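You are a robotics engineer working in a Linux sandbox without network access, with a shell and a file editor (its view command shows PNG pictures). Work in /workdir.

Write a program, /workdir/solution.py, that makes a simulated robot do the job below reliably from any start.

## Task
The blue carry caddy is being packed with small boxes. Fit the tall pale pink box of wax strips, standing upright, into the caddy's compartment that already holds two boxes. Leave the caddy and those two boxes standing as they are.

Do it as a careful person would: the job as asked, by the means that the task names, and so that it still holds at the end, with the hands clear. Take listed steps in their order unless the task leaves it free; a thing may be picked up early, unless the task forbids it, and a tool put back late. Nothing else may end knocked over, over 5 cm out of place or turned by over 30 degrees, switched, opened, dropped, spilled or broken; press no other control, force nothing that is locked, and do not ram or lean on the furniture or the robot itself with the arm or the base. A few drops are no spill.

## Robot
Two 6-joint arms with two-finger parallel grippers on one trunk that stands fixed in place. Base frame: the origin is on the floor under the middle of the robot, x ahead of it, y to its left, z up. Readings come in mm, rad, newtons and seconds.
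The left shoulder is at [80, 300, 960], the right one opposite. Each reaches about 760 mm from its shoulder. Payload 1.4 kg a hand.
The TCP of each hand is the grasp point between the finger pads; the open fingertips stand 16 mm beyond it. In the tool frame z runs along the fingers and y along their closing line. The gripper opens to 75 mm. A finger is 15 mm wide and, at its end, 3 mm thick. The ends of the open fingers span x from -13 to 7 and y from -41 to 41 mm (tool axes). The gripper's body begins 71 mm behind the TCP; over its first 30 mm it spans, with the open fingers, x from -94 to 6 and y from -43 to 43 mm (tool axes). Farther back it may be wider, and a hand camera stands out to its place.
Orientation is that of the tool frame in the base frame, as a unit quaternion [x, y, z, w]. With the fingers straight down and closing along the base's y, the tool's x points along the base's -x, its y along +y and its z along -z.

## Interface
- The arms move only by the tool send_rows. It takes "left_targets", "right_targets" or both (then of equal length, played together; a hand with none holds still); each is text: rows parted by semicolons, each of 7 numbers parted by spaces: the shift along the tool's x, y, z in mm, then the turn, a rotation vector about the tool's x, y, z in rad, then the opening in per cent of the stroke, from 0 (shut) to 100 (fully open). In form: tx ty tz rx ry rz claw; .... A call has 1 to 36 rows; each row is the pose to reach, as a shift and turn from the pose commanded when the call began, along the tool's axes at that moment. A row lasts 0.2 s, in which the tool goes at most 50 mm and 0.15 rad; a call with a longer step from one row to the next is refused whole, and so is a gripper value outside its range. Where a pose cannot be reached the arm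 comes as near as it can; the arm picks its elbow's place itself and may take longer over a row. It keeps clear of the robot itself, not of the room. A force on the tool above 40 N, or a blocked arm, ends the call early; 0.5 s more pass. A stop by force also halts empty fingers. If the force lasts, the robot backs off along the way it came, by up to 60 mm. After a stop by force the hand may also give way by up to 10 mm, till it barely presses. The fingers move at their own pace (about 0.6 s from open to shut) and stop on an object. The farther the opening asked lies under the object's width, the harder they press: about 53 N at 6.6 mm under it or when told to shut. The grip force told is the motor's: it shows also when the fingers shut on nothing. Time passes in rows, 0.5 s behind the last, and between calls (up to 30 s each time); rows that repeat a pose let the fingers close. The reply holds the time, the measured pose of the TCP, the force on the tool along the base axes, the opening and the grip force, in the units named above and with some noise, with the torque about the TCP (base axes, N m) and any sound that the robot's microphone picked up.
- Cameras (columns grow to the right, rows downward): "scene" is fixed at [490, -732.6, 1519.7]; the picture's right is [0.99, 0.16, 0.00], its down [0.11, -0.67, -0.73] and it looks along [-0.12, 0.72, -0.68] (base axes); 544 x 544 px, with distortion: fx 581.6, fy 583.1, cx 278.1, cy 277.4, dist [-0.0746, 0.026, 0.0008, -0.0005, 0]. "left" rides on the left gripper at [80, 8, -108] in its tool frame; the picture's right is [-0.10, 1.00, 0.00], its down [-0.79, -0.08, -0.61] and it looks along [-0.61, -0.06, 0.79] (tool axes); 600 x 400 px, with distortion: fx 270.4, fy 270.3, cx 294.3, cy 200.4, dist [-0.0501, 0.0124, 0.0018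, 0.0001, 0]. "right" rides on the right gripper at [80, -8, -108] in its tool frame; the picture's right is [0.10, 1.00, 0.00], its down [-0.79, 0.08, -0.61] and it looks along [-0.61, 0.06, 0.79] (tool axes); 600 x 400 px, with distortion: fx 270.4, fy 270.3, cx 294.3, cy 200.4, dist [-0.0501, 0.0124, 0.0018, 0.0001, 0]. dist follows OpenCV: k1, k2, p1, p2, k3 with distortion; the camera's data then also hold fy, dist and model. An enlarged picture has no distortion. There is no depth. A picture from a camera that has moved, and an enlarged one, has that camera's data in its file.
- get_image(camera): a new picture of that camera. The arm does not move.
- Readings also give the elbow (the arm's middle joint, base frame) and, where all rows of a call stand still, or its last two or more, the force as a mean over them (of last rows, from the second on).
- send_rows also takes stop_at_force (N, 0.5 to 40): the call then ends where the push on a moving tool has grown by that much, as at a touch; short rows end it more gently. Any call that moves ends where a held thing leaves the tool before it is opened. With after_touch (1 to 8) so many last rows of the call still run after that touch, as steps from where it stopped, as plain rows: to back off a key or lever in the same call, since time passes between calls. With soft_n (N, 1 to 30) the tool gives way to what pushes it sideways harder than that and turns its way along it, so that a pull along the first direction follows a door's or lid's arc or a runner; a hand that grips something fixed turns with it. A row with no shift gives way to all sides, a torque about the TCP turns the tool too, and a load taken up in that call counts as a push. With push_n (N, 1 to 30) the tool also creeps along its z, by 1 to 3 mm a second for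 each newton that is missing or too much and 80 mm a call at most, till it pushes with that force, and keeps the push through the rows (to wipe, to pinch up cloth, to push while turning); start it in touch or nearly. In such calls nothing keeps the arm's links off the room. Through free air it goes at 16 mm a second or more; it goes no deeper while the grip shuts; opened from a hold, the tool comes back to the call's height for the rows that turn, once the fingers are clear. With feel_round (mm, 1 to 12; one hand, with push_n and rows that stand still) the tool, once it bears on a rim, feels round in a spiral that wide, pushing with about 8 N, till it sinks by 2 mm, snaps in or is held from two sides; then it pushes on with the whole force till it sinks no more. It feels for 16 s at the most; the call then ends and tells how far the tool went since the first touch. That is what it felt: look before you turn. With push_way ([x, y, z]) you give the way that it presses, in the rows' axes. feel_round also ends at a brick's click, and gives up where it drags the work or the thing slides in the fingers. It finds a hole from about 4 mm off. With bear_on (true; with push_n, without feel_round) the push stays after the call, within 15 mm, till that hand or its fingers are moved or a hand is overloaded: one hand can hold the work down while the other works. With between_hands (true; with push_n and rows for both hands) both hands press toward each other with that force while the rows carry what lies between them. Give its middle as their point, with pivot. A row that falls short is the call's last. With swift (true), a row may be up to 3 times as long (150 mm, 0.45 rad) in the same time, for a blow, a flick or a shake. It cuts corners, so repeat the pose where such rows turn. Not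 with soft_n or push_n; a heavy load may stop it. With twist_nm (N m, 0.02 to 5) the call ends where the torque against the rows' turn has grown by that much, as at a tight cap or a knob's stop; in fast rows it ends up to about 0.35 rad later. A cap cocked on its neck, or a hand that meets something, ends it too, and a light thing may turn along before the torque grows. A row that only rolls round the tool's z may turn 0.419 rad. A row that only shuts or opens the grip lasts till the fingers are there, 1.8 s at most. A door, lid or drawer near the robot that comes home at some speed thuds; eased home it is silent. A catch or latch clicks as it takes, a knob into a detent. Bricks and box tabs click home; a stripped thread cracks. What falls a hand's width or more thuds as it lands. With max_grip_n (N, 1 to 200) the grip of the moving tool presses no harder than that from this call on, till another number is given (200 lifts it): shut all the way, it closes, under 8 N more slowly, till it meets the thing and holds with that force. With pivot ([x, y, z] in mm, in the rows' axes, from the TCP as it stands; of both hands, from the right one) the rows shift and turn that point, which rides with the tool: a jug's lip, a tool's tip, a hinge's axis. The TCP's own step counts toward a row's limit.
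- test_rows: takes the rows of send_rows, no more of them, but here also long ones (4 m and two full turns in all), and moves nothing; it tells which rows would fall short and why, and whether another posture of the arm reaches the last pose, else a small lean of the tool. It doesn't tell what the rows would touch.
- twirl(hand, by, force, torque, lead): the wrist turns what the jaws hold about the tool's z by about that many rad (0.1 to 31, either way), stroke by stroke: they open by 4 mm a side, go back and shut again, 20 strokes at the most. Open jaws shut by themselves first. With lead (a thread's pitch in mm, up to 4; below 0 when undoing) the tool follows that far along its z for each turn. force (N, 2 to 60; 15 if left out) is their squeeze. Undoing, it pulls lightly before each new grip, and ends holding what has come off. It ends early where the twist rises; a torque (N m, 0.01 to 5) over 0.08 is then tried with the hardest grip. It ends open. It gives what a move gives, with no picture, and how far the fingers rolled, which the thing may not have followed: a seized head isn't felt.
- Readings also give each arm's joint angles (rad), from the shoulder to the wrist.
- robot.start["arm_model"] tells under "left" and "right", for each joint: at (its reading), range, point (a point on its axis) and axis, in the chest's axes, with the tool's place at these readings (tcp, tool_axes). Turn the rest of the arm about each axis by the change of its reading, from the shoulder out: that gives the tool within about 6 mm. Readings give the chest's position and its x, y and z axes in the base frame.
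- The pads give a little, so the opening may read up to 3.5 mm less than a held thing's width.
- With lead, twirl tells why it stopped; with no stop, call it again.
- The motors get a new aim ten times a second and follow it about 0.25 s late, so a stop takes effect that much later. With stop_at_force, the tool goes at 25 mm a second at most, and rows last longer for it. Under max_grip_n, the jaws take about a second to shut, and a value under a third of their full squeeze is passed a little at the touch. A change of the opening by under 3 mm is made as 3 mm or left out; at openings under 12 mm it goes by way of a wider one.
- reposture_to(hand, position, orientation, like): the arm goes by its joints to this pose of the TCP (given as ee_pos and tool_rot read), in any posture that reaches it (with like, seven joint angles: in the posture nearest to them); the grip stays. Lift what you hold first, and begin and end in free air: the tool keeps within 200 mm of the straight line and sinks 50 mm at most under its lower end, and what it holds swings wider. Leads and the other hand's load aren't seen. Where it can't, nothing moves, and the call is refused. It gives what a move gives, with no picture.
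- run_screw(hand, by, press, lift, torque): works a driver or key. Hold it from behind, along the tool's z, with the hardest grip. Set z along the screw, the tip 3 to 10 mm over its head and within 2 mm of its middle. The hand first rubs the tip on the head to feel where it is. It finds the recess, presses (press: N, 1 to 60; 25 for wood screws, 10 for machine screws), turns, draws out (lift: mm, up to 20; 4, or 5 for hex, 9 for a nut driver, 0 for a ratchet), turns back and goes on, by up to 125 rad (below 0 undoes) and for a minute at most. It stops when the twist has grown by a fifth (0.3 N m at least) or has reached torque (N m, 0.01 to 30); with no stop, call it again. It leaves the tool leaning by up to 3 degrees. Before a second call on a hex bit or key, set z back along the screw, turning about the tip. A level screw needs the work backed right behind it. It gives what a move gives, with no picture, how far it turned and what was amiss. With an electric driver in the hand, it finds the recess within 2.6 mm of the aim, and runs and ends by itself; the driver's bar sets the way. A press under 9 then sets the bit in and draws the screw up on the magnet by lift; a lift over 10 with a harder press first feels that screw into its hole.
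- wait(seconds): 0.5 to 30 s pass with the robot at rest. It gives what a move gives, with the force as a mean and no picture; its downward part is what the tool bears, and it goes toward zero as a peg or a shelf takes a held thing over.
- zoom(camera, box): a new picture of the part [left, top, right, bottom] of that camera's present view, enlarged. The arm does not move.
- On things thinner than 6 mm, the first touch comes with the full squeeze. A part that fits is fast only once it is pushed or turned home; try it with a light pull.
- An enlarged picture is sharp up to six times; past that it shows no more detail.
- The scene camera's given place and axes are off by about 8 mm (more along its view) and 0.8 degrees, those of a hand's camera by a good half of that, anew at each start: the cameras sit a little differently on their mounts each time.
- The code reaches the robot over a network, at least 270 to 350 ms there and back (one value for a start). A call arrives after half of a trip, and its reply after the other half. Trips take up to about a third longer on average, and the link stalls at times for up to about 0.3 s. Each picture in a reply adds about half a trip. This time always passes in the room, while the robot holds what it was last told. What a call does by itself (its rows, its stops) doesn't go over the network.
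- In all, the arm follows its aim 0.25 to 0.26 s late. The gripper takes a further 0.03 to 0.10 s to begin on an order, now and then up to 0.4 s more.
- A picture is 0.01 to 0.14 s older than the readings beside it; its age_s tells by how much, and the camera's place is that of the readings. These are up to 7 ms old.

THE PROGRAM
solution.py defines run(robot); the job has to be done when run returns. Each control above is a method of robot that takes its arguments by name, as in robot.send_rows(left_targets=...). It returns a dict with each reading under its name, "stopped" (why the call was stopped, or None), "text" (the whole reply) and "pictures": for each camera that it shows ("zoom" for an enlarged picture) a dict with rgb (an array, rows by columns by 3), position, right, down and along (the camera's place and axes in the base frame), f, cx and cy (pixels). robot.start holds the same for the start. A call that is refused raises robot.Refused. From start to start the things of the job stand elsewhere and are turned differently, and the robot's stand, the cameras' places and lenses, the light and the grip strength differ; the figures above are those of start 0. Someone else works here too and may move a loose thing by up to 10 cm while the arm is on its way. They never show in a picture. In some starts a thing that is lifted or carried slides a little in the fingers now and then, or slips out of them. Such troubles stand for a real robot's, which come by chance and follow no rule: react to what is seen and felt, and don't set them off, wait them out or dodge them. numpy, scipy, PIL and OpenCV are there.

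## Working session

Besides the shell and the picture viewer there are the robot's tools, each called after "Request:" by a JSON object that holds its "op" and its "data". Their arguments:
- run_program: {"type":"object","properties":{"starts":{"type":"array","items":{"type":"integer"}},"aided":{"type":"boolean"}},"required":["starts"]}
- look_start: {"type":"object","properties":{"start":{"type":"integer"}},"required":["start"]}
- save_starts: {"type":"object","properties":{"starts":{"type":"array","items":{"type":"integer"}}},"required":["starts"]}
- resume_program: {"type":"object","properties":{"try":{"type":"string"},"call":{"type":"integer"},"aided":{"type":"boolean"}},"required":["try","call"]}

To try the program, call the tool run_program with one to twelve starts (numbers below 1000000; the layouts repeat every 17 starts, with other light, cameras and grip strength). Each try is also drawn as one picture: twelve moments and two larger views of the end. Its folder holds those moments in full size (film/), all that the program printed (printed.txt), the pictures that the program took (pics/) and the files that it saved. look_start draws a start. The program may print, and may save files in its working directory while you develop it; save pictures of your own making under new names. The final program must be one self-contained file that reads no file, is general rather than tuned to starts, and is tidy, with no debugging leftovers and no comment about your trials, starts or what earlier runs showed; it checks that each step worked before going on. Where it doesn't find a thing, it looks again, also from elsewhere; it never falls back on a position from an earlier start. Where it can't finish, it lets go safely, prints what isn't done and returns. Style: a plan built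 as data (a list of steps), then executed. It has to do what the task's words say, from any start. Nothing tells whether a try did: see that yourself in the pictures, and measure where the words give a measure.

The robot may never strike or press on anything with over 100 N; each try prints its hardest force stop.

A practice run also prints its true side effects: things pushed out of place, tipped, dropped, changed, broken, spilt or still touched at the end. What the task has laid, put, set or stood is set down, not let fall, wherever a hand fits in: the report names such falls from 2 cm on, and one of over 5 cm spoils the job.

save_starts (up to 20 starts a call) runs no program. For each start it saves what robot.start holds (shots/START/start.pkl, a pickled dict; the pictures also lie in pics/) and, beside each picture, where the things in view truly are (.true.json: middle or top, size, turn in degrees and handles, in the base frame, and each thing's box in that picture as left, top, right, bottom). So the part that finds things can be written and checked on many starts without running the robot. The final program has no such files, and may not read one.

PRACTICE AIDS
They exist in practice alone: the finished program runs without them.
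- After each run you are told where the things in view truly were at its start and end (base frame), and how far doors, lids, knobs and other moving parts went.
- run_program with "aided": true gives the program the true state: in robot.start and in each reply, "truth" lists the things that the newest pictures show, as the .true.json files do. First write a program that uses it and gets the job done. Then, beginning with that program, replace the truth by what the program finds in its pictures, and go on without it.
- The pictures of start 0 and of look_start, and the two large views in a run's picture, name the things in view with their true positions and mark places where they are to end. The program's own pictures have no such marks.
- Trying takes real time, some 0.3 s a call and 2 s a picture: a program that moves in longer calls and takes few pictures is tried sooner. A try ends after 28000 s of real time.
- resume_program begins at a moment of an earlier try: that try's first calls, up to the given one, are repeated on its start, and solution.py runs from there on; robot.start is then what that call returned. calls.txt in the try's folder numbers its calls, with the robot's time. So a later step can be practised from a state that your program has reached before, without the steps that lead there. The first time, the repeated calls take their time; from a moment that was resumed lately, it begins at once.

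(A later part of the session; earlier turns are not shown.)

```bash
cd /workdir; cat src/a_head.py src/e_job.py
```

```text
"""Stand the box of wax strips in the caddy, between the two boxes that are packed there.

The things are found by fitting their known shapes to the edges in the pictures.  The same fit
tells where a hand truly is, so the last stretch of every approach is steered by its camera.
Lengths are in mm and angles in rad; a pose is a 4 x 4 matrix.
"""
import copy
import itertools
from collections import namedtuple

import cv2
import numpy as np
from scipy.spatial import ConvexHull
from scipy.spatial.transform import Rotation

DEG = np.pi / 180
HANDS = ("left", "right")

WORKTOP = 850.0
WAX_SIZE = np.array([75.0, 25.0, 135.0])
PACKED_SIZE = np.array([80.0, 50.0, 85.0])
CADDY_FLOOR, CADDY_RIM, CADDY_HANDLE = 4.0, 115.0, 208.5
COMPARTMENT_LENGTH = 310.0
COMPARTMENT_MIDDLE = 59.0       # from the divider
STROKE = 75.0


class Trouble(Exception):
    """A step did not work out."""


# ---------------------------------------------------------------- poses and shapes

def pose(place=(0, 0, 0), turn=(0, 0, 0)):
    """The pose(s) with this origin and this rotation vector."""
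    place, turn = np.broadcast_arrays(np.asarray(place, float), np.asarray(turn, float))
    result = np.zeros(place.shape[:-1] + (4, 4))
    matrices = Rotation.from_rotvec(turn.reshape(-1, 3).copy()).as_matrix()
    result[..., :3, :3] = matrices.reshape(place.shape + (3,))
    result[..., :3, 3], result[..., 3, 3] = place, 1
    return result


def stack(*columns):
    return np.stack(np.broadcast_arrays(*columns), -1).astype(float)


def upright(x, y, z, yaw):
    return pose(stack(x, y, z), stack(0, 0, yaw))


def tool_pose(place, azimuth, tilt):
    """The hand with its fingers tilted up from straight down, towards this azimuth."""
    return pose(place, stack(0, 0, azimuth)) @ pose(turn=stack(0, np.pi - tilt, 0))


def inverse(frame):
    return np.linalg.inv(frame)


def carry(frame, points):
    """Points given in a frame (or in each of many), in the parent's coordinates."""
    return points @ np.swapaxes(frame[..., :3, :3], -1, -2) + frame[..., None, :3, 3]


def difference(start, end):
    """The shift and the turn about its own origin that take one pose to another."""
    turns = end[..., :3, :3] @ np.swapaxes(start[..., :3, :3], -1, -2)
    turn = Rotation.from_matrix(turns.reshape(-1, 3, 3)).as_rotvec().reshape(turns.shape[:-1])
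    return np.concatenate([end[..., :3, 3] - start[..., :3, 3], turn], -1)


def nudged(frame, change):
    """The pose(s) after such a shift and turn."""
    result = pose(turn=change[..., 3:]) @ frame
    result[..., :3, 3] = frame[..., :3, 3] + change[..., :3]
    return result


def between(start, end, shares):
    """The poses at these shares of the straight way from one pose to another."""
    return nudged(start, np.multiply.outer(shares, difference(start, end)))


def heading(frame):
    return np.arctan2(frame[..., 1, 0], frame[..., 0, 0])


def lean(frame):
    return np.arccos(np.clip(frame[..., 2, 2], -1, 1))


def corners(*axes):
    """Every combination of the values on these axes."""
    return np.array(list(itertools.product(*axes)), float)


def rounded(length, width, radius, z):
    arc = np.linspace(0, np.pi / 2, 5)
    quarter = stack(length / 2 - radius * (1 - np.cos(arc)), width / 2 - radius * (1 - np.sin(arc)), z)
    return np.vstack([quarter * sign for sign in corners((1, -1), (1, -1), (1,))])


class Shape:
    """A union of convex parts, each given by its corners."""

    def __init__(self, *parts, spacing=4.0):
        self.parts, self.planes, samples = parts, [], []
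        for number, part in enumerate(parts):
            hull = ConvexHull(part)
            self.planes.append(np.unique(hull.equations.round(5), axis=0))
            for face, others in enumerate(hull.neighbors):
                for other in others[others > face]:
                    sides = hull.equations[[face, other]]
                    if sides[0, :3] @ sides[1, :3] < 0.9999:
                        start, end = part[np.intersect1d(hull.simplices[face], hull.simplices[other])]
                        count = int(np.linalg.norm(end - start) / spacing + 0.5)
                        samples += [(start + (end - start) * (k + 0.5) / count, end - start, sides, number)
                                    for k in range(count)]
        self.points, self.tangents, self.sides, self.owner = map(np.array, zip(*samples))
        self.skeleton = np.vstack([self.points, *parts])

    def pierced(self, eye, points, margin):
        """For each part and point: how far along the ray to the point the part begins (inf: never)."""
        entries = []
        for planes in self.planes:
            closing = (points - eye) @ planes[:, :3].T + 1e-9
            crossing = (margin - planes[:, :3] @ eye - planes[:, 3]) / closing
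            enter = np.where(closing < 0, crossing, 0).max(1)
            leave = np.where(closing > 0, crossing, np.inf).min(1)
            entries.append(np.where(enter < leave, enter, np.inf))
        return np.array(entries)

    def outline(self, eye, creases):
        """Points on the edges seen from the eye, the outward normals of their sight planes, and
        whether they are on the silhouette."""
        facing = (self.sides @ np.r_[eye, 1] > 0).sum(1)
        seen = (facing == 1) | (creases & (facing == 2))
        points = self.points[seen]
        normals = np.cross(self.tangents[seen], points - eye)
        normals *= np.where((normals * self.sides[seen].sum(1)[:, :3]).sum(1) < 0, -1, 1)[:, None]
        entries = self.pierced(eye, points, 0.3)
        entries[self.owner[seen], np.arange(len(points))] = np.inf
        free = np.isinf(entries).all(0)
        return points[free], normals[free], facing[seen][free] == 1

    def distance(self, points):
        """A lower bound on the distance of each point from the shape."""
        return np.min([(points @ planes[:, :3].T + planes[:, 3]).max(-1) for planes in self.planes], 0)


def cuboid(size, spacing=3.0):
    return Shape(corners(*zip(-size / 2, size / 2)), spacing=spacing)


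def handle_part(low, high, start=None, end=None):
    """A piece of the caddy's handle plate; where no end is given it runs to the sloping side."""
    def slope(z):
        return np.interp(z, [CADDY_RIM, CADDY_HANDLE], [175, 100])
    return np.vstack([corners((start or -slope(z), end or slope(z)), (-3.5, 3.5), (z,)) for z in (low, high)])


def wall(axis, sign):
    """One of the caddy's four sloping walls."""
    levels = []
    for z, half, thickness in ((0, (162, 112), 4), (CADDY_RIM, (180, 130), 9)):
        spans = [(-half[0], half[0]), (-half[1], half[1])]
        spans[axis] = (sign * half[axis], sign * (half[axis] - thickness))
        levels.append(corners(*spans, (z,)))
    return np.vstack(levels)


def fingers(width):
    """Both fingers at this opening, in the tool frame."""
    profile = ((16, 7, -4.3, 2.6), (-13.6, 9, -26, 6.5), (-53, 9.7, -46.6, 22.4), (-70, 11, -53, 23))
    sections = [np.array([(front, 0, z), (front, thickness, z), (back, 0, z)]) for z, front, back, thickness in profile]
    return [(np.vstack(pair) + (0, width / 2, 0)) * (1, side, 1)
            for pair in zip(sections, sections[1:]) for side in (1, -1)]


PALM = corners((-94, 9), (-62, 62), (-101, -69))
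WRIST = corners((-82, -4), (-38, 38), (-200, -101))
CAMERA_STICK = corners((5, 100), (-22, 22), (-130, -92))
WAX = cuboid(WAX_SIZE)
PACKED = cuboid(PACKED_SIZE)
CADDY = Shape(np.vstack([rounded(359, 260, 34.5, CADDY_RIM), rounded(359, 260, 34.5, CADDY_RIM - 1.6)]),
              np.vstack([rounded(350, 251, 30, CADDY_RIM - 1.6), rounded(324, 223, 27, 0)]),
              handle_part(CADDY_RIM, 148), handle_part(186, CADDY_HANDLE),
              handle_part(148, 186, end=-60.5), handle_part(148, 186, start=60.5))
CADDY_WALLS = Shape(*[wall(axis, sign) for axis in (0, 1) for sign in (1, -1)],
                    np.vstack([handle_part(CADDY_RIM, CADDY_HANDLE), corners((-162, 162), (-4, 4), (0,))]),
                    spacing=50)



# ---------------------------------------------------------------- the job

LOOKOUTS = ((270, 230, -25, 30), (320, 150, -10, 30), (300, 330, -45, 35))
PARKED = (270, 380, -5, 35)
GRIP_FORCE = 14.0       # N, gentle on a carton
SLANTS = np.arange(-10, 11)     # degrees by which the carried box may lean to and from the hand
FOOT = pose((0, 0, -WAX_SIZE[2] / 2))
ROUNDS = 7


class Job:
    """What is known of the caddy and the box, and the steps that work on them."""

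    def __init__(self, robot):
        self.robot = robot
        self.arms = [Arm(robot, hand) for hand in HANDS]
        self.views = []
        self.caddy = self.box = self.transfer = None
        self.slot = None        # the middle of the gap, in the caddy's frame
        self.goal = None        # the box's pose in the gap, in the caddy's frame
        self.load = None        # the box in the hand's frame, while it is held
        self.done = False

    @property
    def arm(self):
        return self.transfer.arm

    # Finding the things.

    def raise_hands(self):
        for arm in self.arms:
            x, y, z = arm.pose[:3, 3]
            back = -12 * np.array([1, (y - 300 * SIDE[arm.hand]) / (x - 60), 0])
            arm.move(*[pose(back + (0, 0, up)) @ arm.pose for up in (20, max(1005 - z, 20))],
                     lookout(arm.hand, 270, 300, 0, 30), lookout(arm.hand))
            arm.find_mount()

    def scene_view(self, known=None):
        """A new view of the scene camera, whose true pose may be known from an earlier one."""
        picture = self.robot.get_image(camera="scene")["pictures"]["scene"]
        frame, doubt = (known.pose, spread(1.5, 0.15)) if known else (camera_pose(picture), spread(6, 0.6))
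        body = Shape(*[carry(inverse(frame), part) for arm in self.arms for part in arm.parts()], spacing=200)
        return View(picture, frame, doubt, body=body)

    def survey(self):
        """Find the caddy and the box with all three cameras, from elsewhere if need be."""
        for spot in LOOKOUTS:
            for arm in self.arms:
                arm.reach(lookout(arm.hand, *spot), 15)
                arm.open_to(8)
                arm.forget()
            self.views = [arm.view() for arm in self.arms] + [self.scene_view()]
            if self.find_caddy() and self.find_box():
                for arm, view in zip(self.arms, self.views):
                    arm.learn(view)
                return
        raise Trouble("the caddy, with the box standing beside it, is not to be seen")

    def find_caddy(self):
        def merit(caddy):
            return np.mean(sorted(view.support(caddy)[0] for view in self.views)[-2:])

        starts = [search_caddy(self.views, (550, 0, yaw)) for yaw in np.arange(4) * np.pi / 4]
        candidates = [Thing(CADDY, "blue", start, spread((40, 40, 0), (0, 0, 10)), CADDY_WALLS) for start in starts]
        self.caddy, seen = best_fit(self.views, candidates, COARSE, merit)
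        note("caddy", seen)  #DEV
        for view in self.views:
            view.expect(spread(2, 0.4))
        self.caddy.expect(spread((1, 1, 0), (0, 0, 0.2)))
        return seen > 0.55

    def find_box(self):
        grid = corners(np.arange(280, 760, 7), np.arange(-450, 450, 7), np.arange(0, np.pi, 12 * DEG))
        frames = upright(grid[:, 0], grid[:, 1], WORKTOP + WAX_SIZE[2] / 2, grid[:, 2])
        frames = frames[CADDY.distance(carry(inverse(self.caddy.pose), frames[:, :3, 3])) > 10]
        judges = [BoxScore(view) for view in self.views]
        candidates = [Thing(WAX, "pale", frame, spread((10, 10, 0), (0, 0, 10)))
                      for frame in distinct(frames, sum(judge(frames) for judge in judges), 3, 25)]
        self.box, seen = best_fit(self.views, candidates, FINE,
                                  lambda box: sum(judge(box.pose[None])[0] for judge in judges), [self.caddy])
        note("box", seen, [judge(self.box.pose[None])[0] for judge in judges])  #DEV
        return seen > 0.5

    def peeks(self):
        """Views into the caddy from close above its near rim, each from another place."""
        options = []
        for arm, back, azimuth, tilt in itertools.product(self.arms, (150, 190), (-25, 0, 25), (30, 40, 50)):
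            above = upright(*self.caddy.pose[:2, 3], LOOKOUT_HEIGHT, azimuth * DEG)
            spot = aloof(above, back, 0) @ tool_pose((0, 0, 0), 0, tilt * DEG)
            merit = ease(arm, [lookout(arm.hand), spot], self.caddy.pose)[0]
            options.append((merit - abs(azimuth) / 300 - tilt / 200 - back / 1000, arm, spot))
        for _, arm, spot in sorted(options, key=lambda option: -option[0])[:7:3]:
            self.make_room(arm)
            arm.reach(spot, 15)
            view = arm.view()
            arm.reach(lookout(arm.hand), 15)
            self.caddy.expect(spread((2, 2, 0), (0, 0, 0.5)))
            fit([view], [self.caddy], COARSE)
            view.expect(spread(1, 0.2))
            self.shown = [view]  #DEV
            yield view

    def find_slot(self):
        """Find the compartment with the two boxes, and the spot in it that is farthest from them."""
        if self.slot is not None:
            return
        places, views = np.arange(-118.0, 119, 2), list(self.views)
        for view in self.peeks():
            views.append(view)
            seen, across, taken = max(self.packed_pair(views, places, side * COMPARTMENT_MIDDLE) for side in (-1, 1))
            room = np.abs(np.subtract.outer(places, taken)).min(1) - PACKED_SIZE[0] / 2
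            room = np.minimum(room, COMPARTMENT_LENGTH / 2 - np.abs(places))
            note("slot", seen, across, taken, view.support(self.caddy))  #DEV
            if seen > 50 and room.max() > 45:
                self.slot = pose((places[np.argmax(room)], across, CADDY_FLOOR + WAX_SIZE[2] / 2))
                return
        raise Trouble("no compartment shows two boxes and a gap")

    def packed_pair(self, views, places, across):
        """The two places along a compartment that look most like packed boxes, and how much the weaker does."""
        scores = np.zeros(len(places))
        for (k, along), view in itertools.product(enumerate(places), views):
            box = Thing(PACKED, "any", self.caddy.pose @ pose((along, across, CADDY_FLOOR + PACKED_SIZE[2] / 2)))
            share, count = view.support(box, [self.caddy])
            scores[k] += (share - 0.3) * count
        first = np.argmax(scores)
        second = np.argmax(np.where(np.abs(places - places[first]) > PACKED_SIZE[0] + 6, scores, -np.inf))
        return scores[second], across, (places[first], places[second])

    def is_free(self, place):
        """Whether most pictures show nothing blue at each point around a box's foot."""
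        points = carry(place @ FOOT, corners((-50, -25, 0, 25, 50), (-25, 0, 25), (25,)))
        blue = [sample(view.blue, view.project(points)[0][None])[0] for view in self.views]
        return (np.median(blue, 0) < 0.5).all()

    def choose(self):
        transfer = choose_transfer(self.arms, self.box.pose, self.caddy.pose, self.slot, self.is_free)
        if transfer.arm is None:
            raise Trouble("neither hand has a way to carry the box")
        note("plan", transfer.ease, transfer.into_caddy, transfer.arm.hand, 180 - lean(transfer.grip) / DEG, 67.5 - transfer.grip[2, 3])  #DEV
        self.transfer, self.box.pose = transfer, transfer.source
        self.goal = inverse(self.caddy.pose) @ transfer.target if transfer.into_caddy else None

    # Picking the box up.

    def make_room(self, working=None):
        """Park one hand aside, and bring the working one to its lookout."""
        working = working or self.arm
        for arm in sorted(self.arms, key=lambda arm: arm is working):
            arm.reach(lookout(arm.hand) if arm is working else lookout(arm.hand, *PARKED), 15)

    def open_hand(self):
        self.arm.open_to(OPEN)
        self.load = None
        if self.arm.width < OPEN - 10:
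            raise Trouble("the fingers do not open")

    def approach(self, share, within, pace):
        self.arm.reach(aloof(self.box.pose, *self.transfer.stand_off * share) @ self.transfer.grip, within, pace)

    def refine(self, view, scene, box):
        """Fit a box and the caddy to the hand's view and the scene camera's, and learn where the hand is."""
        fit([view, scene], [box, self.caddy], (8, *FINE))
        self.shown = [view, scene]  #DEV
        note("scene", scene.support(box, [self.caddy]), scene.support(self.caddy, [box]), difference(scene.expected, scene.pose))  #DEV
        self.arm.learn(view)

    def sight_box(self, doubt):
        """Find the box again, up to doubt mm from where the hand's camera should show it."""
        view, scene = self.arm.view(), self.scene_view(self.views[-1])
        self.caddy.expect(spread((3, 3, 0), (0, 0, 0.5)))
        self.box.expect(spread((4, 4, 0), (0, 0, 2)))
        fit([view], [self.caddy], COARSE if doubt > 20 else COARSE[4:], [self.box])
        judge, steps = BoxScore(view), np.linspace(-doubt, doubt, 13)
        x, y, z, yaw = corners(steps, steps, steps[::2] / 2, steps[::2] * 0.7).T
        tries = self.box.pose @ upright(x, y, 0, yaw * DEG)
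        best = np.argmax(judge(aloof(tries, 0, z)) + BoxScore(scene)(tries)
                         - 0.004 * np.linalg.norm([x, y, z, yaw], axis=0))
        self.box.pose, view.pose = tries[best], pose((0, 0, -z[best])) @ view.pose
        self.refine(view, scene, self.box)
        note("sight box", judge(self.box.pose[None])[0], view.support(self.box), view.support(self.caddy, [self.box]), difference(self.box.expected, self.box.pose), difference(view.expected, view.pose))  #DEV
        moved = np.linalg.norm(difference(self.transfer.source, self.box.pose)[:3])
        if moved > 20 or judge(self.box.pose[None])[0] < 0.1 or view.support(self.box)[0] < 0.55:
            raise Trouble("the box is not where it was")

    def grip(self):
        self.load = self.between_fingers(self.box.pose)
        self.arm.open_to(0, max_grip_n=GRIP_FORCE)
        self.check_grip()

    def between_fingers(self, box):
        """A box's pose in the hand's frame, squared up between the fingers."""
        meant = inverse(self.transfer.grip)
        return nudged(meant, difference(meant, inverse(self.arm.pose) @ box) * (1, 0, 1, 0, 1, 0))

    def holds_box(self):
        return self.load is not None and abs(self.arm.width - WAX_SIZE[1]) < 4

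    def check_grip(self):
        if not self.holds_box():
            raise Trouble("the fingers do not hold the box")

    # Carrying it.

    @property
    def target(self):
        return self.caddy.pose @ self.goal if self.transfer.into_caddy else self.transfer.target

    def bring(self, box, within, pace):
        """Take the box to a pose, leaning it about its foot where the hand would else be cramped."""
        tools = box @ FOOT @ pose(turn=stack(0, SLANTS * DEG, 0)) @ inverse(self.load @ FOOT)
        merit = np.minimum(ease(self.arm, [tools, tools], self.caddy.pose, berth=12), 0.5) - 0.05 * np.abs(SLANTS)
        note("bring", SLANTS[np.argmax(merit)], merit[10], merit.max())  #DEV
        self.arm.reach(tools[np.argmax(merit)], within, pace)
        self.check_grip()

    def lift(self):
        foot = self.arm.pose @ self.load @ FOOT
        self.bring(upright(*foot[:2, 3], self.transfer.source[2, 3] + self.transfer.lift, heading(foot)), 6, 15)

    def convey(self, back, up, within, pace):
        self.bring(aloof(self.target, back, up), within, pace)

    def sight_load(self):
        """See how the box sits in the fingers, and where the caddy is from there.  Returns how well that shows."""
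        view, scene = self.arm.view(), self.scene_view(self.views[-1])
        by_hand = Thing(CADDY, "blue", inverse(view.pose) @ self.caddy.pose, solid=CADDY_WALLS)
        before = self.load  #DEV
        self.load = search_load(view, self.load, [by_hand])
        self.caddy.expect(spread((6, 6, 0), (0, 0, 1)))
        fit([view], [self.caddy], COARSE, [Thing(WAX, "pale", view.pose @ self.load)])
        held = Thing(WAX, "pale", view.pose @ self.load, spread(5, (4, 4, 1)))
        first = self.load  #DEV
        self.refine(view, scene, held)
        self.load = self.between_fingers(held.pose)
        note("load", view.support(held, [self.caddy]), difference(before, self.load), inverse(self.load)[:3, 3], difference(first, inverse(view.pose) @ held.pose), difference(inverse(self.transfer.grip), self.load)[4] / DEG)  #DEV
        note("caddy", view.support(self.caddy, [held]), difference(self.caddy.expected, self.caddy.pose), difference(view.expected, view.pose))  #DEV
        return view.support(self.caddy, [held])[0]

    def check_hold(self, at_caddy):
        """Make sure that the box is still well held and, when it is there, that the caddy is where it was."""
        if self.sight_load() < 0.55 and at_caddy:
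            raise Trouble("the caddy is not where it was")
        x, _, z = inverse(self.load)[:3, 3]
        swing = difference(inverse(self.transfer.grip), self.load)[4]
        if min(WAX_SIZE[0] / 2 - abs(x), WAX_SIZE[2] / 2 - z) < 6 or abs(swing) > 11 * DEG:
            raise Trouble("the box has slid too far in the fingers")

    def touch_down(self):
        """Let the hand sink till the box bears on something."""
        for _ in range(8):
            height, down = self.arm.pose[2, 3], self.arm.read[:3, :3].T @ (0, 0, -1)
            self.arm.send(np.array([self.arm.pose] * 6), push_n=3, push_way=down.tolist())
            if self.arm.pose[2, 3] > height - 5 or not self.holds_box():
                return

    def set_down(self):
        self.touch_down()
        self.check_grip()
        self.box.pose = self.arm.pose @ self.load
        note("down", difference(self.target, self.box.pose))  #DEV
        if self.box.pose[2, 3] > self.target[2, 3] + 18:
            raise Trouble("the box does not come to rest where it should")

    def withdraw(self):
        """Draw the open hand back from the box and go up to the lookout."""
        if self.arm.pose[2, 3] < WORKTOP + WAX_SIZE[2] + 25:
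            back, up = self.transfer.stand_off
            ahead = np.cross(self.arm.pose[:3, 1], (0, 0, 1))
            self.arm.reach(pose(-back * ahead + (0, 0, up)) @ self.arm.pose, 10, 15)
        self.arm.reach(lookout(self.arm.hand), 15)

    def inspect(self):
        """Make sure that the box stands upright in the gap."""
        for view in self.peeks():
            self.box.pose = self.caddy.pose @ self.goal
            self.box.expect(spread((8, 8, 3), (4, 4, 6)))
            fit([view], [self.box], (12, 8, *FINE), [self.caddy])
            share, count = view.support(self.box, [self.caddy])
            off = difference(self.caddy.pose @ self.goal, self.box.pose)
            note("inspect", share, count, off)  #DEV
            if share > 0.6 and count > 30 and lean(self.box.pose) < 6 * DEG and np.abs(off[:3]).max() < 25:
                self.done = True
                return
        raise Trouble("the box is not to be seen upright in the gap")

    def turn_back(self, nearer):
        self.transfer = self.transfer._replace(target=aloof(self.transfer.source, nearer, 0), into_caddy=False)


# ---------------------------------------------------------------- the plan

# A step is its name, its action and that action's arguments.
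SURVEY = [("find the caddy and the box", Job.survey),
          ("find the gap between the packed boxes", Job.find_slot),
          ("choose a hand and a grasp", Job.choose)]
PICK = [("make room", Job.make_room),
        ("open the hand", Job.open_hand),
        ("go before the box", Job.approach, 1, 8, 25),
        ("sight the box", Job.sight_box, 36),
        ("come closer", Job.approach, 0.45, 4, 15),
        ("sight the box from close by", Job.sight_box, 12),
        ("straddle the box", Job.approach, 0, 3, 10),
        ("sight the box between the fingers", Job.sight_box, 6),
        ("centre on the box", Job.approach, 0, 3, 10),
        ("grip the box", Job.grip),
        ("check the grip", Job.check_hold, False),
        ("lift the box", Job.lift)]
LET_GO = [("let go", Job.open_hand),
          ("withdraw", Job.withdraw)]
PUT_DOWN = [("lower the box", Job.convey, 0, 14, 4, 10),
            ("set it down", Job.set_down),
            *LET_GO]
INSPECT = [("check the result", Job.inspect)]


def onto_worktop(lift):
    return [("sight the box in the hand", Job.sight_load),
            ("carry it across", Job.convey, 0, lift, 6, 15),
            ("sight it again", Job.sight_load),
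            *PUT_DOWN]


def into_caddy(lift):
    return [("keep hold of the box", Job.check_hold, False),
            ("carry it before the caddy", Job.convey, 60, lift, 10, 20),
            ("sight the caddy", Job.check_hold, True),
            ("carry it over the gap", Job.convey, 0, lift, 5, 15),
            ("sight the gap", Job.check_hold, True),
            ("centre it over the gap", Job.convey, 0, lift, 6, 10),
            ("lower it halfway", Job.convey, 0, 65, 6, 10),
            ("sight it in the gap", Job.sight_load),
            *PUT_DOWN,
            *INSPECT]


def put_back(lift, nearer):
    return [("turn back", Job.turn_back, nearer),
            ("sight the box in the hand", Job.sight_load),
            ("lift it clear", Job.lift),
            *onto_worktop(lift)]


def execute(job, steps):
    """Do the steps in turn.  Returns whether all of them worked."""
    for name, action, *arguments in steps:
        try:
            action(job, *arguments)
        except Trouble as trouble:
            print(f"Could not {name}: {trouble}.")
            return False
        finally:  #DEV
            snap(job, name)  #DEV
    return True


def clear_hand(job):
    """Put a box that is held back where it stood, or else down where it is, and take the hand away."""
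    for nearer in (0, 15, 30):
        if job.holds_box() and execute(job, put_back(job.transfer.lift, nearer)):
            return
    if job.holds_box():
        execute(job, [("set the box down", Job.touch_down)])
    execute(job, LET_GO)


def run(robot):
    job = Job(robot)
    execute(job, [("raise the hands", Job.raise_hands)])
    for _ in range(ROUNDS):
        if execute(job, SURVEY):
            carrying = into_caddy if job.transfer.into_caddy else onto_worktop
            if not execute(job, PICK + carrying(job.transfer.lift)):
                clear_hand(job)
        elif job.goal is not None:
            execute(job, INSPECT)
        if job.done:
            print("Done: the box of wax strips stands between the two boxes in the caddy.")
            return
    print("Not done: the box of wax strips is not seen to stand in the caddy's gap.")
```

```bash
cd /workdir; cat src/b_vision.py
```

```text
# ---------------------------------------------------------------- fitting shapes to pictures

def spread(shift, turn):
    """Standard deviations of a pose: along, and (in degrees) about, the three axes."""
    return np.r_[np.broadcast_to(shift, 3), np.broadcast_to(turn, 3) * DEG].astype(float)


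class Estimate:
    """A pose that a fit may move away from where it was expected, by about its spread."""

    def __init__(self, frame, spread):
        self.pose = frame
        self.expect(spread)

    def expect(self, spread):
        self.expected, self.spread = self.pose.copy(), np.maximum(spread, 1e-6)


class Thing(Estimate):
    """A shape at a pose.  Its look is "blue", "dark", "pale" or "any"; its solid is what hides others."""

    def __init__(self, shape, look, frame, spread=np.zeros(6), solid=None):
        super().__init__(frame, spread)
        self.shape, self.look, self.solid = shape, look, solid or shape


def sample(image, places):
    places = places.astype(np.float32)
    return cv2.remap(image, places[..., 0], places[..., 1], cv2.INTER_LINEAR, borderMode=cv2.BORDER_REPLICATE)


class View(Estimate):
    """An undistorted picture.  Its pose is that of what carries the camera, on its mount; in that frame
    the body is given, the parts of the robot that may be in the way."""

    def __init__(self, picture, frame, spread, mount=np.eye(4), body=None):
        super().__init__(frame, spread)
        self.mount, self.body, self.focal = mount, body, picture["f"]
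        self.centre = np.array([picture["cx"], picture["cy"]])
        lens = np.array([[self.focal, 0, picture["cx"]], [0, picture.get("fy", self.focal), picture["cy"]], [0, 0, 1]])
        pinhole = lens.copy()
        pinhole[1, 1] = self.focal
        self.size = np.array(picture["rgb"].shape[1::-1])
        grid = cv2.initUndistortRectifyMap(lens, np.array(picture.get("dist", np.zeros(5)), float), None,
                                           pinhole, tuple(self.size), cv2.CV_32FC2)[0]
        self.rgb = cv2.GaussianBlur(sample(picture["rgb"].astype(np.float32), grid), (0, 0), 0.7)
        red, green, blue = np.log(cv2.GaussianBlur(self.rgb, (0, 0), 0.8) + 15).transpose(2, 0, 1)
        self.light = self.rgb.mean(2) / np.percentile(self.rgb, 85)
        grey = (self.light > 0.5) & (blue - red < 0.2)
        self.redness = red - green - np.median((red - green)[grey])
        self.blue = np.clip((blue - red - np.median((blue - red)[grey]) - 0.15) / 0.3, 0, 1)
        self.blue *= blue - green > 0.12
        self.channels = np.dstack([np.sqrt(self.light + 0.1), 1.5 * np.clip(self.redness, -0.15, 0.15)])

    @property
    def camera(self):
        return self.pose @ self.mount

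    def project(self, points):
        """Pixels and depths of points given in the world."""
        local = carry(inverse(self.camera), points)
        depth = np.maximum(local[..., 2], 1.0)
        return local[..., :2] / depth[..., None] * self.focal + self.centre, depth

    def holds(self, pixels, border=3):
        return ((pixels > border) & (pixels < self.size - 1 - border)).all(-1)

    def paint(self, shape, frame, shrink=1):
        """The mask of the picture that a shape covers."""
        mask = np.zeros(self.size[::-1] // shrink, np.uint8)
        for part in shape.parts:
            pixels = np.clip(self.project(carry(frame, part))[0] / shrink, -5000, 5000)
            cv2.fillConvexPoly(mask, cv2.convexHull(pixels.round().astype(np.int32)), 1)
        return mask

    def hidden(self, points, things):
        """Which points lie behind these things or behind the robot's body."""
        screens = [(thing.solid, thing.pose, 1.0) for thing in things]
        screens += [(self.body, self.pose, 3.0)] if self.body else []
        result = np.zeros(len(points), bool)
        for shape, frame, margin in screens:
            local = carry(inverse(frame), np.vstack([self.camera[:3, 3], points]))
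            result |= (shape.pierced(local[0], local[1:], margin) < 1).any(0)
        return result

    def edges(self, thing, others, reach):
        """Look across each visible edge of a thing, up to reach pixels to both sides.

        Returns the edge points, how their pixels move across the edge when they are shifted, the
        offset of the best edge in the picture, and its strength from 0 to 1."""
        eye = carry(inverse(thing.pose), self.camera[:3, 3])[0]
        points, normals, outer = thing.shape.outline(eye, thing.look in ("pale", "any"))
        points, normals = carry(thing.pose, points), normals @ thing.pose[:3, :3].T
        pixels, depth = self.project(points)
        keep = self.holds(pixels) & (depth > 30) & ~self.hidden(points, others)
        points, normals, outer, pixels, depth = (a[keep] for a in (points, normals, outer, pixels, depth))
        if not len(points):
            return points, normals, depth, depth
        across = normals @ self.camera[:3, :2]
        scale = np.linalg.norm(across, axis=1, keepdims=True)
        across /= scale
        offsets = np.arange(-reach - 2, reach + 2.1, 0.5)
        line = pixels[:, None] + offsets[:, None] * across[:, None]
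        along = across[:, None, ::-1] * (1, -1)
        profile = sum(sample(self.channels, line + k * along) for k in (-1.5, 0, 1.5)) / 3
        slope = np.linalg.norm(profile[:, 2:] - profile[:, :-2], axis=2)
        before, slope, after = slope[:, 2:-4], slope[:, 3:-3], slope[:, 4:-2]
        strength = slope ** 2 / (slope ** 2 + 0.012 ** 2) * (slope >= before) * (slope > after)
        strength *= self.holds(line[:, 4:-4], 2)
        blue, light = sample(self.blue, line), sample(self.light, line)
        if thing.look == "blue":
            strength *= np.clip(1.5 * (blue[:, :-8] - blue[:, 8:]), 0, 1)
        elif thing.look == "dark":
            strength *= np.clip(2 * ((light + blue / 2)[:, 8:] / (light[:, :-8] + 0.05) - 1.2), 0, 1) * (light[:, :-8] < 0.5)
        elif thing.look == "pale":
            strength *= 1 - outer[:, None] * blue[:, :-8]
        offsets = offsets[4:-4]
        best = np.arange(len(points)), np.argmax(strength / (1 + (offsets / reach) ** 2), 1)
        vertex = (after - before)[best] / (4 * np.abs(2 * slope - before - after)[best] + 1e-9)
        gradient = normals / scale * (self.focal / depth)[:, None]
        return points, gradient, offsets[best[1]] + np.clip(vertex, -0.25, 0.25), strength[best]

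    def support(self, thing, others=()):
        """The share of a thing's visible edges that the picture shows, and their number of points."""
        _, _, offset, strength = self.edges(thing, others, 2)
        return (strength * (np.abs(offset) < 1.5)).sum() / max(len(offset), 1), len(offset)


def fit(views, things, reaches, screens=()):
    """Move the things and the views till the things' edges lie on those of the pictures."""
    unknowns = list(views) + list(things)
    firmness = np.concatenate([unknown.spread for unknown in unknowns]) ** -2.0
    for reach in reaches:
        blocks = []
        for (i, view), (j, thing) in itertools.product(enumerate(views), enumerate(things, len(views))):
            others = [other for other in (*things, *screens) if other is not thing]
            points, gradient, offset, strength = view.edges(thing, others, reach)
            rows = np.zeros((len(points), len(unknowns), 6))
            for index, sign in ((i, -1), (j, 1)):
                lever = points - unknowns[index].pose[:3, 3]
                rows[:, index] = sign * np.c_[gradient, np.cross(lever, gradient)]
            blocks.append((rows.reshape(-1, len(firmness)), offset, strength))
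        rows, offset, strength = map(np.concatenate, zip(*blocks))
        drift = np.concatenate([difference(unknown.expected, unknown.pose) for unknown in unknowns])
        step = np.zeros(len(firmness))
        for tolerance in reach * np.array([1, 0.7, 0.5, 0.35]):
            weight = strength / (1 + ((offset - rows @ step) / tolerance) ** 2) ** 2 / (1 + tolerance ** 2)
            step = np.linalg.solve(rows.T * weight @ rows + np.diag(firmness),
                                   rows.T * weight @ offset - firmness * drift)
        for unknown, change in zip(unknowns, step.reshape(-1, 6)):
            unknown.pose = nudged(unknown.pose, change)


COARSE, FINE = (40, 30, 20, 14, 10, 7, 5, 3, 2, 2), (6, 5, 4, 3, 2, 2)


def caddy_overlap(view, frame, free):
    """How well a caddy at this pose covers the blue of a picture, where that is free to be seen."""
    blue = view.blue[2::4, 2::4][:free.shape[0], :free.shape[1]] * free
    mask = view.paint(CADDY, frame, 4) * free
    shared = (blue * mask).sum()
    return shared / (blue.sum() + 0.6 * (mask.sum() - shared) + 50)


def unscreened(view):
    """A coarse mask of the picture without the robot's body."""
    return 1 - view.paint(view.body, view.pose, 4)


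def search_caddy(views, start):
    """The rough pose of the caddy on the worktop near (x, y, yaw), its y axis pointing away from the robot."""
    frees = [unscreened(view) for view in views]
    best = np.array(start, float)
    for step, counts in ((70, (4, 6, 0)), (30, (2, 2, 1)), (12, (1, 1, 1))):
        tries = best + corners(*[range(-count, count + 1) for count in counts]) * (1, 1, 0.45 * DEG) * step
        scores = [sum(caddy_overlap(view, frame, free) for view, free in zip(views, frees))
                  for frame in upright(tries[:, 0], tries[:, 1], WORKTOP, tries[:, 2])]
        best = tries[np.argmax(scores)]
    return upright(best[0], best[1], WORKTOP, best[2] % np.pi - np.pi)


def best_fit(views, candidates, reaches, merit, known=(), screens=()):
    """Fit each candidate in turn.  Returns the best with its merit, and leaves all else as fitted to it."""
    shared, results = [*views, *known], []
    before = [item.pose for item in shared]
    for candidate in candidates:
        for item, frame in zip(shared, before):
            item.pose = frame
        fit(views, [candidate, *known], reaches, screens)
        results.append((merit(candidate), candidate, [item.pose for item in shared]))
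    score, best, after = max(results, key=lambda result: result[0])
    for item, frame in zip(shared, after):
        item.pose = frame
    return best, score


class BoxScore:
    """Tells for many poses at once how well a pale pink box there would explain a picture."""

    CORNERS = corners((-1, 1), (-1, 1), (-1, 1))
    EDGES = np.array([(a, a | bit) for bit in (1, 2, 4) for a in range(8) if not a & bit])
    FACES = np.vstack([np.eye(3), -np.eye(3)])
    BORDERS = (CORNERS[EDGES].mean(1) @ FACES.T == 1).astype(np.float32)
    PINK = np.array([(0, 0, 1), (0.6, 0, 1), (-0.6, 0, 1), (0, 0, -1), (0.6, 0, -1), (-0.6, 0, -1)]
                    + [(x, 0, z) for x in (1, -1) for z in (-0.6, 0, 0.6)])
    TURNS = 12

    def __init__(self, view, slack=3):
        self.view, maps = view, []
        free = cv2.resize(unscreened(view).astype(np.float32), tuple(view.size)) > 0.9
        free[[0, -1]] = free[:, [0, -1]] = False
        slopes = [cv2.Sobel(view.channels, cv2.CV_32F, *order) / 8 for order in ((1, 0), (0, 1))]
        disc = cv2.getStructuringElement(cv2.MORPH_ELLIPSE, (2 * slack - 1,) * 2)
        y, x = np.mgrid[-7:8, -7:8]
        for angle in np.arange(self.TURNS) * np.pi / self.TURNS:
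            c, s = np.cos(angle), np.sin(angle)
            streak = np.exp(-(x * c + y * s) ** 2 / 24 - (y * c - x * s) ** 2 / 0.6)
            across, along = ((cv2.filter2D(slopes[1] * a - slopes[0] * b, -1, streak / streak.sum()) ** 2).sum(2)
                             for a, b in ((c, s), (s, -c)))
            edge = (across / (across + 6 * along + 0.008 ** 2)).astype(np.float32)
            edge = cv2.GaussianBlur(cv2.dilate(edge, disc), (0, 0), slack / 2)
            maps.append((edge - 0.25 - 0.6 * cv2.GaussianBlur(edge, (0, 0), 4 + 2 * slack)) * free)
        self.edge = np.array(maps)
        pink = np.clip(view.redness / 0.05, -1, 1) * (view.redness < 0.3)
        self.pink = np.where(view.light > 0.25, pink - 0.3, -1) * free

    def __call__(self, frames):
        return np.concatenate([self.score(frames[k:k + 4000]) for k in range(0, len(frames), 4000)])

    def score(self, frames):
        view, half = self.view, WAX_SIZE / 2

        def cells(pixels):
            column, row = np.moveaxis(np.clip(pixels + 0.5, 0, view.size - 1).astype(int), -1, 0)
            return row, column

        eye = np.einsum("ki,kij->kj", view.camera[:3, 3] - frames[:, :3, 3], frames[:, :3, :3])
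        facing = eye @ self.FACES.T - np.tile(half, 2)
        shown = np.choose(((facing > 0) @ self.BORDERS.T).astype(int), (0, 1, 0.5))
        ends = view.project(carry(frames, self.CORNERS * half))[0][:, self.EDGES].astype(np.float32)
        run = ends[:, :, 1] - ends[:, :, 0]
        turn = np.round(np.arctan2(run[..., 1], run[..., 0]) / np.pi * self.TURNS).astype(int) % self.TURNS
        edges = sum(self.edge[(turn, *cells(ends[:, :, 0] + t * run))] for t in np.linspace(0.1, 0.9, 7)) / 7
        weight = shown * np.sqrt(np.linalg.norm(run, axis=2))
        open_to_view = np.clip(facing / np.linalg.norm(eye, axis=1, keepdims=True) * 4, 0, 1)
        spots = open_to_view @ (self.PINK @ self.FACES.T == 1).T
        pink = self.pink[cells(view.project(carry(frames, self.PINK * half))[0])]
        return (edges * weight).sum(1) / (weight.sum(1) + 1e-6) + 0.25 * (pink * spots).sum(1) / (spots.sum(1) + 1)


def distinct(frames, scores, count, apart):
    """The best-scoring poses of a box that differ from each other."""
    marks = carry(frames, BoxScore.CORNERS * WAX_SIZE / 2)
    marks = np.concatenate([marks.min(1), marks.max(1)], 1)
    chosen, scores = [], scores.copy()
    for _ in range(count):
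        best = np.argmax(scores)
        chosen.append(frames[best])
        scores[np.abs(marks - marks[best]).max(1) < apart] = -np.inf
    return chosen


def search_load(view, frame, screens):
    """The held box in the hand's frame, however it has slid and swung in the fingers since it had this pose.

    The screens are in the hand's frame too."""
    view = copy.copy(view)
    view.pose = np.eye(4)
    view.expect(np.zeros(6))
    pink = (np.clip(view.redness / 0.06, 0, 1) - 0.5) * cv2.resize(unscreened(view), tuple(view.size))

    def merit(box):
        change = np.linalg.norm(difference(frame, box.pose) / spread(1, 1))
        return view.support(box, screens)[0] + (view.paint(WAX, box.pose) * pink).sum() / 5000 - 0.003 * change

    candidates = [Thing(WAX, "pale", pose(turn=(0, swing * DEG, 0)) @ frame @ pose((0, 0, -slide)),
                        spread((6, 1, 6), (0.5, 5, 0.5)))
                  for slide, swing in corners(range(0, 49, 12), range(-28, 29, 14))]
    return best_fit([view], candidates, (14, 10, 7, 5, 3, 2), merit, screens=screens)[0].pose
```

```bash
cd /workdir; cat src/c_plan.py src/d_arm.py; cat dev/build.sh; cat dev/wrap.py
```

```text
# ---------------------------------------------------------------- choosing a way to carry the box

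SIDE = {"left": 1, "right": -1}
JOINT_LOW = np.array([-1.536, 0.49, -1.536, -1.39, -2.06])      # shoulder, elbow and the three of the wrist
JOINT_HIGH = np.array([2.06, 3.054, 1.536, 1.39, 2.06])
OPEN = 64.0
LOOKOUT_HEIGHT = 1090.0
HAND = Shape(*fingers(OPEN), PALM, WRIST, CAMERA_STICK, spacing=30)
ROOM = Shape(corners((0, 1000), (-800, 800), (0, WORKTOP + 22)),         # the worktop and what lies flat on it
             corners((430, 1000), (340, 800), (0, 1135)),                # the place of the tall bottles
             corners((600, 1000), (-800, 800), (1275, 1600)),            # the shelves
             corners((-300, 150), (-800, 800), (0, 910)),                # the robot's deck
             corners((-300, 80), (-80, 80), (0, 1600)), spacing=500)     # and its mast
# The grasps to choose from: the hand's tilt, how far beyond the box's middle and below its top it grips, how
# far behind and above that it waits, and how high it lifts the box to turn it.  A deep grasp is the surest,
# a short one asks the least reach, and a low one suits a cramped wrist.
DEEP = ((30, -14, 44), (40, -12, 44), (45, -9, 43), (50, -6, 42), (55, -3, 39), (60, 0, 35), (65, 3, 31))
SHORT = ((50, -15, 36), (55, -12, 33), (60, -10, 29), (65, -8, 26), (70, -8, 22))
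LOW = tuple((tilt, -15, 42) for tilt in range(0, 61, 10))
TILT, ALONG, DEPTH, BACK, RISE, LIFT = np.array([(*grasp, 85, 85, 70) for grasp in DEEP + SHORT]
                                                + [(*grasp, 60, 15, 28) for grasp in LOW], float).T
GRIPS = tool_pose(stack(ALONG, 0, WAX_SIZE[2] / 2 - DEPTH), 0, TILT * DEG)
LIKING = 1 - 0.001 * np.abs(TILT - 45) - 0.15 * (RISE < RISE.max()) - 0.04 * np.maximum(39 - DEPTH, 0)
LIFT_OVER_RIM = CADDY_RIM + 36
AMPLE = 0.7             # the ease beyond which no better way is sought

Transfer = namedtuple("Transfer", "ease arm source target grip stand_off lift into_caddy")


def lookout(hand, x=270, y=230, azimuth=-25, tilt=30):
    """A pose high above the things, mirrored for the right hand."""
    return tool_pose((x, y * SIDE[hand], LOOKOUT_HEIGHT), azimuth * SIDE[hand] * DEG, tilt * DEG)


def posture(arm, tools):
    """How far the arm's joints are from their limits at these tool poses, and points along its forearm."""
    tools = tools @ inverse(arm.offset)
    place, x, z, up = tools[..., :3, 3], tools[..., :3, 0], tools[..., :3, 2], np.array([0, 0, 1.0])
    wrist = place - 43.4 * x - 166.7 * z
    reach = wrist - (60, 300 * SIDE[arm.hand], 960)
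    azimuth = np.arctan2(reach[..., 1], reach[..., 0])
    ahead, across = stack(np.cos(azimuth), np.sin(azimuth), 0), stack(-np.sin(azimuth), np.cos(azimuth), 0)
    pitch = np.arctan2((z * ahead).sum(-1), z[..., 2]) % (2 * np.pi)
    link = ahead * np.sin(pitch)[..., None] + up * np.cos(pitch)[..., None]
    motor = np.cross(across, link)
    out, high = ((reach - 73.8 * link) * ahead).sum(-1) - 20, (reach - 73.8 * link)[..., 2]
    elbow = np.arccos(np.clip((out ** 2 + high ** 2 - 264 ** 2 - 252.3 ** 2) / (2 * 264 * 252.3), -1, 1))
    shoulder = np.arctan2(out, high) - np.arctan2(252.3 * np.sin(elbow), 264 + 252.3 * np.cos(elbow))
    joints = stack(shoulder, elbow + 0.2405, pitch - shoulder - elbow - 0.2405,
                   np.arcsin(np.clip((z * across).sum(-1), -1, 1)),
                   np.arctan2((np.cross(motor, x) * z).sum(-1), (motor * x).sum(-1)))
    forearm = np.stack([wrist, wrist - 65 * motor, wrist - 73.8 * link], -2)
    return np.minimum(joints - JOINT_LOW, JOINT_HIGH - joints).min(-1), forearm


def ease(arm, route, caddy, standing=None, load=None, berth=20):
    """How freely a hand can follow a route of poses, or each of many: 1 with room to spare, 0 or less not at all.

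    The box may be standing at some pose, or be the load at some pose in the hand.  The berth is how far the
    hand would rather stay from the caddy."""
    route = [frames.reshape(-1, 4, 4) for frames in np.broadcast_arrays(*route)]
    result = np.min([posture(arm, frames)[0] for frames in route], 0) / 0.25
    for start, end in zip(route, route[1:]):
        open_ = result > 0
        if not open_.any():
            break
        tools = between(start[open_], end[open_], np.linspace(0, 1, 6))
        joint_room, forearm = posture(arm, tools)
        by_caddy = inverse(caddy) @ tools
        rooms = [joint_room[..., None] / 0.25, (ROOM.distance(forearm) - 40) / 20,
                 ROOM.distance(carry(tools, HAND.skeleton)) / 20,
                 CADDY_WALLS.distance(carry(by_caddy, HAND.skeleton)) / berth]
        if standing is not None:
            rooms.append(HAND.distance(carry(inverse(tools) @ standing, WAX.skeleton[::5])) / 18)
        if load is not None:
            rooms.append(CADDY_WALLS.distance(carry(by_caddy @ load[open_], WAX.skeleton[::5])) / 14)
        result[open_] = np.minimum(result[open_], np.min([room.min((0, 2)) for room in rooms], 0))
    return 1 - (1 - np.minimum(result, 1)) ** 2


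def aloof(box, back, up):
    """The pose(s) of a box drawn back towards the hand and lifted.  Its x axis points away from the hand."""
    return pose(stack(0, 0, up)) @ box @ pose(stack(-back, 0, 0))


def best_transfer(arms, box, targets, caddy, into_caddy):
    """The easiest way to carry the box to one of these poses: which hand, from which side, with which grasp."""
    lifts, ends = np.maximum(LIFT, LIFT_OVER_RIM * into_caddy), targets[:, None]
    best = Transfer(0, *[None] * 7)
    for arm in arms:
        home = lookout(arm.hand)
        arrivals = aloof(ends, 60 * into_caddy, lifts) @ GRIPS
        route = [arrivals, aloof(ends, 0, lifts) @ GRIPS, ends @ GRIPS, aloof(ends, BACK, RISE) @ GRIPS, home]
        placing = ease(arm, route, caddy, berth=12 if into_caddy else 20).reshape(len(targets), -1)
        for source in (box, box @ upright(0, 0, 0, np.pi)):
            lifted = aloof(source, 0, lifts) @ GRIPS
            route = [home, aloof(source, BACK, RISE) @ GRIPS, source @ GRIPS, lifted]
            scores = np.minimum(placing, ease(arm, route, caddy, standing=box))
            to, by = np.nonzero(scores * LIKING > best.ease)
            if len(to):
                carrying = ease(arm, [lifted[by], arrivals[to, by]], caddy, load=inverse(GRIPS[by]))
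                turn = np.abs(difference(source, targets[to])[:, 5])
                score, to, by = max(zip(np.minimum(scores[to, by], carrying) * (LIKING[by] - 0.02 * turn), to, by))
                if score > best.ease:
                    best = Transfer(score, arm, source, targets[to], GRIPS[by], np.array([BACK[by], RISE[by]]),
                                    lifts[by], into_caddy)
    return best


def choose_transfer(arms, box, caddy, slot, is_free):
    """Straight into the caddy if a hand can do that with ease, else first to a handier place on the worktop."""
    slots = caddy @ slot @ upright(0, 0, 0, np.arange(0, 360, 10) * DEG)
    best = best_transfer(arms, box, slots, caddy, True)
    merit = 2 * best.ease
    towards = ((caddy @ slot)[:3, 3] - box[:3, 3]) * (1, 1, 0)
    for shift, turn in itertools.product((0, 40, 80, 120), (0, 30, -30, 60, -60, 90)):
        if merit > AMPLE - shift / 400:
            break
        place = pose(towards * shift / np.linalg.norm(towards)) @ box @ upright(0, 0, 0, turn * DEG)
        if CADDY.distance(carry(inverse(caddy) @ place, WAX.skeleton)).min() < 15 or not is_free(place):
            continue
        first = best_transfer(arms, box, place @ upright(0, 0, 0, np.array([0, np.pi])), caddy, False)
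        if first.ease - shift / 1000 > merit:
            second = best_transfer(arms, place, slots, caddy, True).ease
            both = min(first.ease, second) + 0.1 * second - shift / 1000
            if second > 0 and both > merit:
                best, merit = first, both
    return best

# ---------------------------------------------------------------- the arms

def camera_pose(picture):
    axes = Rotation.from_matrix(np.c_[picture["right"], picture["down"], picture["along"]])
    return pose(picture["position"], axes.as_rotvec())


class Arm:
    """One arm.  Its offset leads from the pose that the motors tell to the one that the camera shows."""

    def __init__(self, robot, hand):
        self.robot, self.hand, self.opening = robot, hand, STROKE
        self.offset, self.learnt_at = np.eye(4), np.eye(4)
        self.take(robot.start)
        self.mount = self.given_mount = inverse(self.read) @ camera_pose(robot.start["pictures"][hand])

    @property
    def pose(self):
        return self.read @ self.offset

    def take(self, reply):
        turn = Rotation.from_quat(reply[self.hand + "_tool_rot"]).as_rotvec()
        self.read = pose(reply[self.hand + "_ee_pos"], turn)
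        self.width, self.elbow = reply[self.hand + "_gripper_width"], reply[self.hand + "_elbow"]

    def parts(self):
        """The corners of the convex parts that enclose the whole arm."""
        joints = [(80, 300 * SIDE[self.hand], 960), self.elbow, *posture(self, self.pose)[1][::-1]]
        links = [np.vstack([corners(*[(-40, 40)] * 3) + joint for joint in pair]) for pair in zip(joints, joints[1:])]
        return links + [carry(self.pose, part) for part in (*fingers(self.width), PALM, WRIST, CAMERA_STICK)]

    def send(self, frames, **options):
        """Play these poses as rows."""
        rows = difference(np.eye(4), inverse(self.read) @ frames @ inverse(self.offset))
        text = ";".join(" ".join(f"{value:.4f}" for value in (*row, 100 * self.opening / STROKE)) for row in rows)
        try:
            reply = self.robot.send_rows(**{self.hand + "_targets": text}, **options)
        except self.robot.Refused as refusal:
            raise Trouble(f"the robot refused: {refusal}") from None
        self.take(reply)
        if reply["stopped"]:
            raise Trouble(f"the {self.hand} arm was stopped: {reply['stopped']}")

    def move(self, *waypoints, pace=25):
        """Go straight from pose to pose, by at most pace mm a row."""
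        frames = []
        for start, end in zip((self.pose, *waypoints), waypoints):
            shift, turn = np.linalg.norm(difference(start, end).reshape(2, 3), axis=1)
            count = int(max(shift, 250 * turn) / pace) + 1
            frames += list(between(start, end, np.arange(1, count + 1) / count))
        for first in range(0, len(frames), 35):
            part = frames[first:first + 35]
            self.send(np.array(part + part[-1:]))

    def miss(self, target):
        """How far the hand is from a pose.  A degree counts as a millimetre, and height counts less."""
        return np.linalg.norm(difference(self.pose, target) * (1, 1, 0.4, 1 / DEG, 1 / DEG, 1 / DEG))

    def reach(self, target, within, pace=25):
        """Move to a pose, and make up for what the soft joints leave."""
        for _ in range(4):
            if self.miss(target) < within:
                return
            self.move(target, pace=pace)
            if self.miss(target) > within + 12:
                raise Trouble(f"the {self.hand} arm does not get where it should")

    def open_to(self, opening, **options):
        self.opening = opening
        self.send(np.array([self.pose] * 2), **options)

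    def picture(self):
        picture = self.robot.get_image(camera=self.hand)["pictures"][self.hand]
        self.read = camera_pose(picture) @ inverse(self.given_mount)
        return picture

    def view(self):
        """The hand's view.  Its pose is the less sure, the farther the hand has gone since that was last learnt."""
        picture = self.picture()
        way = min(np.linalg.norm(difference(self.learnt_at, self.read) / spread(250, 40)), 1)
        return View(picture, self.pose, spread(3 + 4 * way, 0.8 + 1.7 * way), self.mount,
                    Shape(*fingers(self.width), PALM, spacing=50))

    def learn(self, view):
        """Take the pose of a fitted view for the hand's true one."""
        self.offset, self.learnt_at = inverse(self.read) @ view.pose, self.read

    def forget(self):
        self.learnt_at = np.eye(4)

    def find_mount(self):
        """Tell from the outline of the fingers how the camera sits on the hand."""
        view = View(self.picture(), self.given_mount, spread(4, 0.35))
        fit([view], [Thing(Shape(*fingers(self.width), spacing=2), "dark", np.eye(4))],
            (20, 14, 10, 8, 6, 5, 4, 3, 3), [Thing(Shape(PALM), "dark", np.eye(4))])
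        self.mount = view.pose
#!/bin/bash
cd /workdir
if [ "$1" = final ]; then cat src/[a-y]_*.py | grep -v '#DEV' > solution.py; else cat src/[a-y]_*.py dev/wrap.py > solution.py; fi
python -c "import ast;ast.parse(open('solution.py').read())"; wc -l solution.py


import pickle, time, traceback
LOG = dict(calls=[], snaps=[], notes=[])
np.set_printoptions(suppress=True, linewidth=220, precision=2)
def _fmt(a):
    if isinstance(a, np.ndarray) and a.shape == (6,): return str(np.r_[a[:3], a[3:] / DEG].round(1))
    if isinstance(a, (list, tuple)): return '(' + ' '.join(map(_fmt, a)) + ')'
    if isinstance(a, (float, np.floating)): return '%.2f' % a
    return str(a)
def note(*a): LOG['notes'].append((len(LOG['calls']), ' '.join(map(_fmt, a))))
SEEN = [0]
_init = View.__init__
def _view(self, *a, **k): _init(self, *a, **k); self.call = len(LOG['calls'])
View.__init__ = _view
def snap(job, name):
    p = lambda t: None if t is None else t.pose.copy()
    LOG['snaps'].append(dict(call=len(LOG['calls']), name=name, caddy=p(job.caddy), box=p(job.box), load=job.load, slot=job.slot, goal=getattr(job, 'goal', None),
        hand=job.transfer and job.transfer.arm.hand, arms={a.hand: dict(read=a.read, offset=a.offset, mount=a.mount, width=a.width) for a in job.arms},
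        views=[(v.call, v.pose.copy(), v.mount, v.body.parts) for v in getattr(job, 'shown', []) + job.views if v.call > SEEN[0]], grip=job.transfer and job.transfer.grip))
    SEEN[0] = len(LOG['calls'])
    note('-- ' + name, 'cpu %.1f' % time.process_time())
class Recorder:
    def __init__(self, robot): self.robot, self.start, self.Refused = robot, robot.start, robot.Refused; LOG['start'] = dict(robot.start)
    def __getattr__(self, name):
        def call(**kw):
            r = getattr(self.robot, name)(**kw); LOG['calls'].append((name, kw, dict(r))); return r
        return call
_run = run
def run(robot):
    try: _run(Recorder(robot))
    except Exception: print(traceback.format_exc()[-900:])
    finally: pickle.dump(LOG, open('log.pkl', 'wb'))
```

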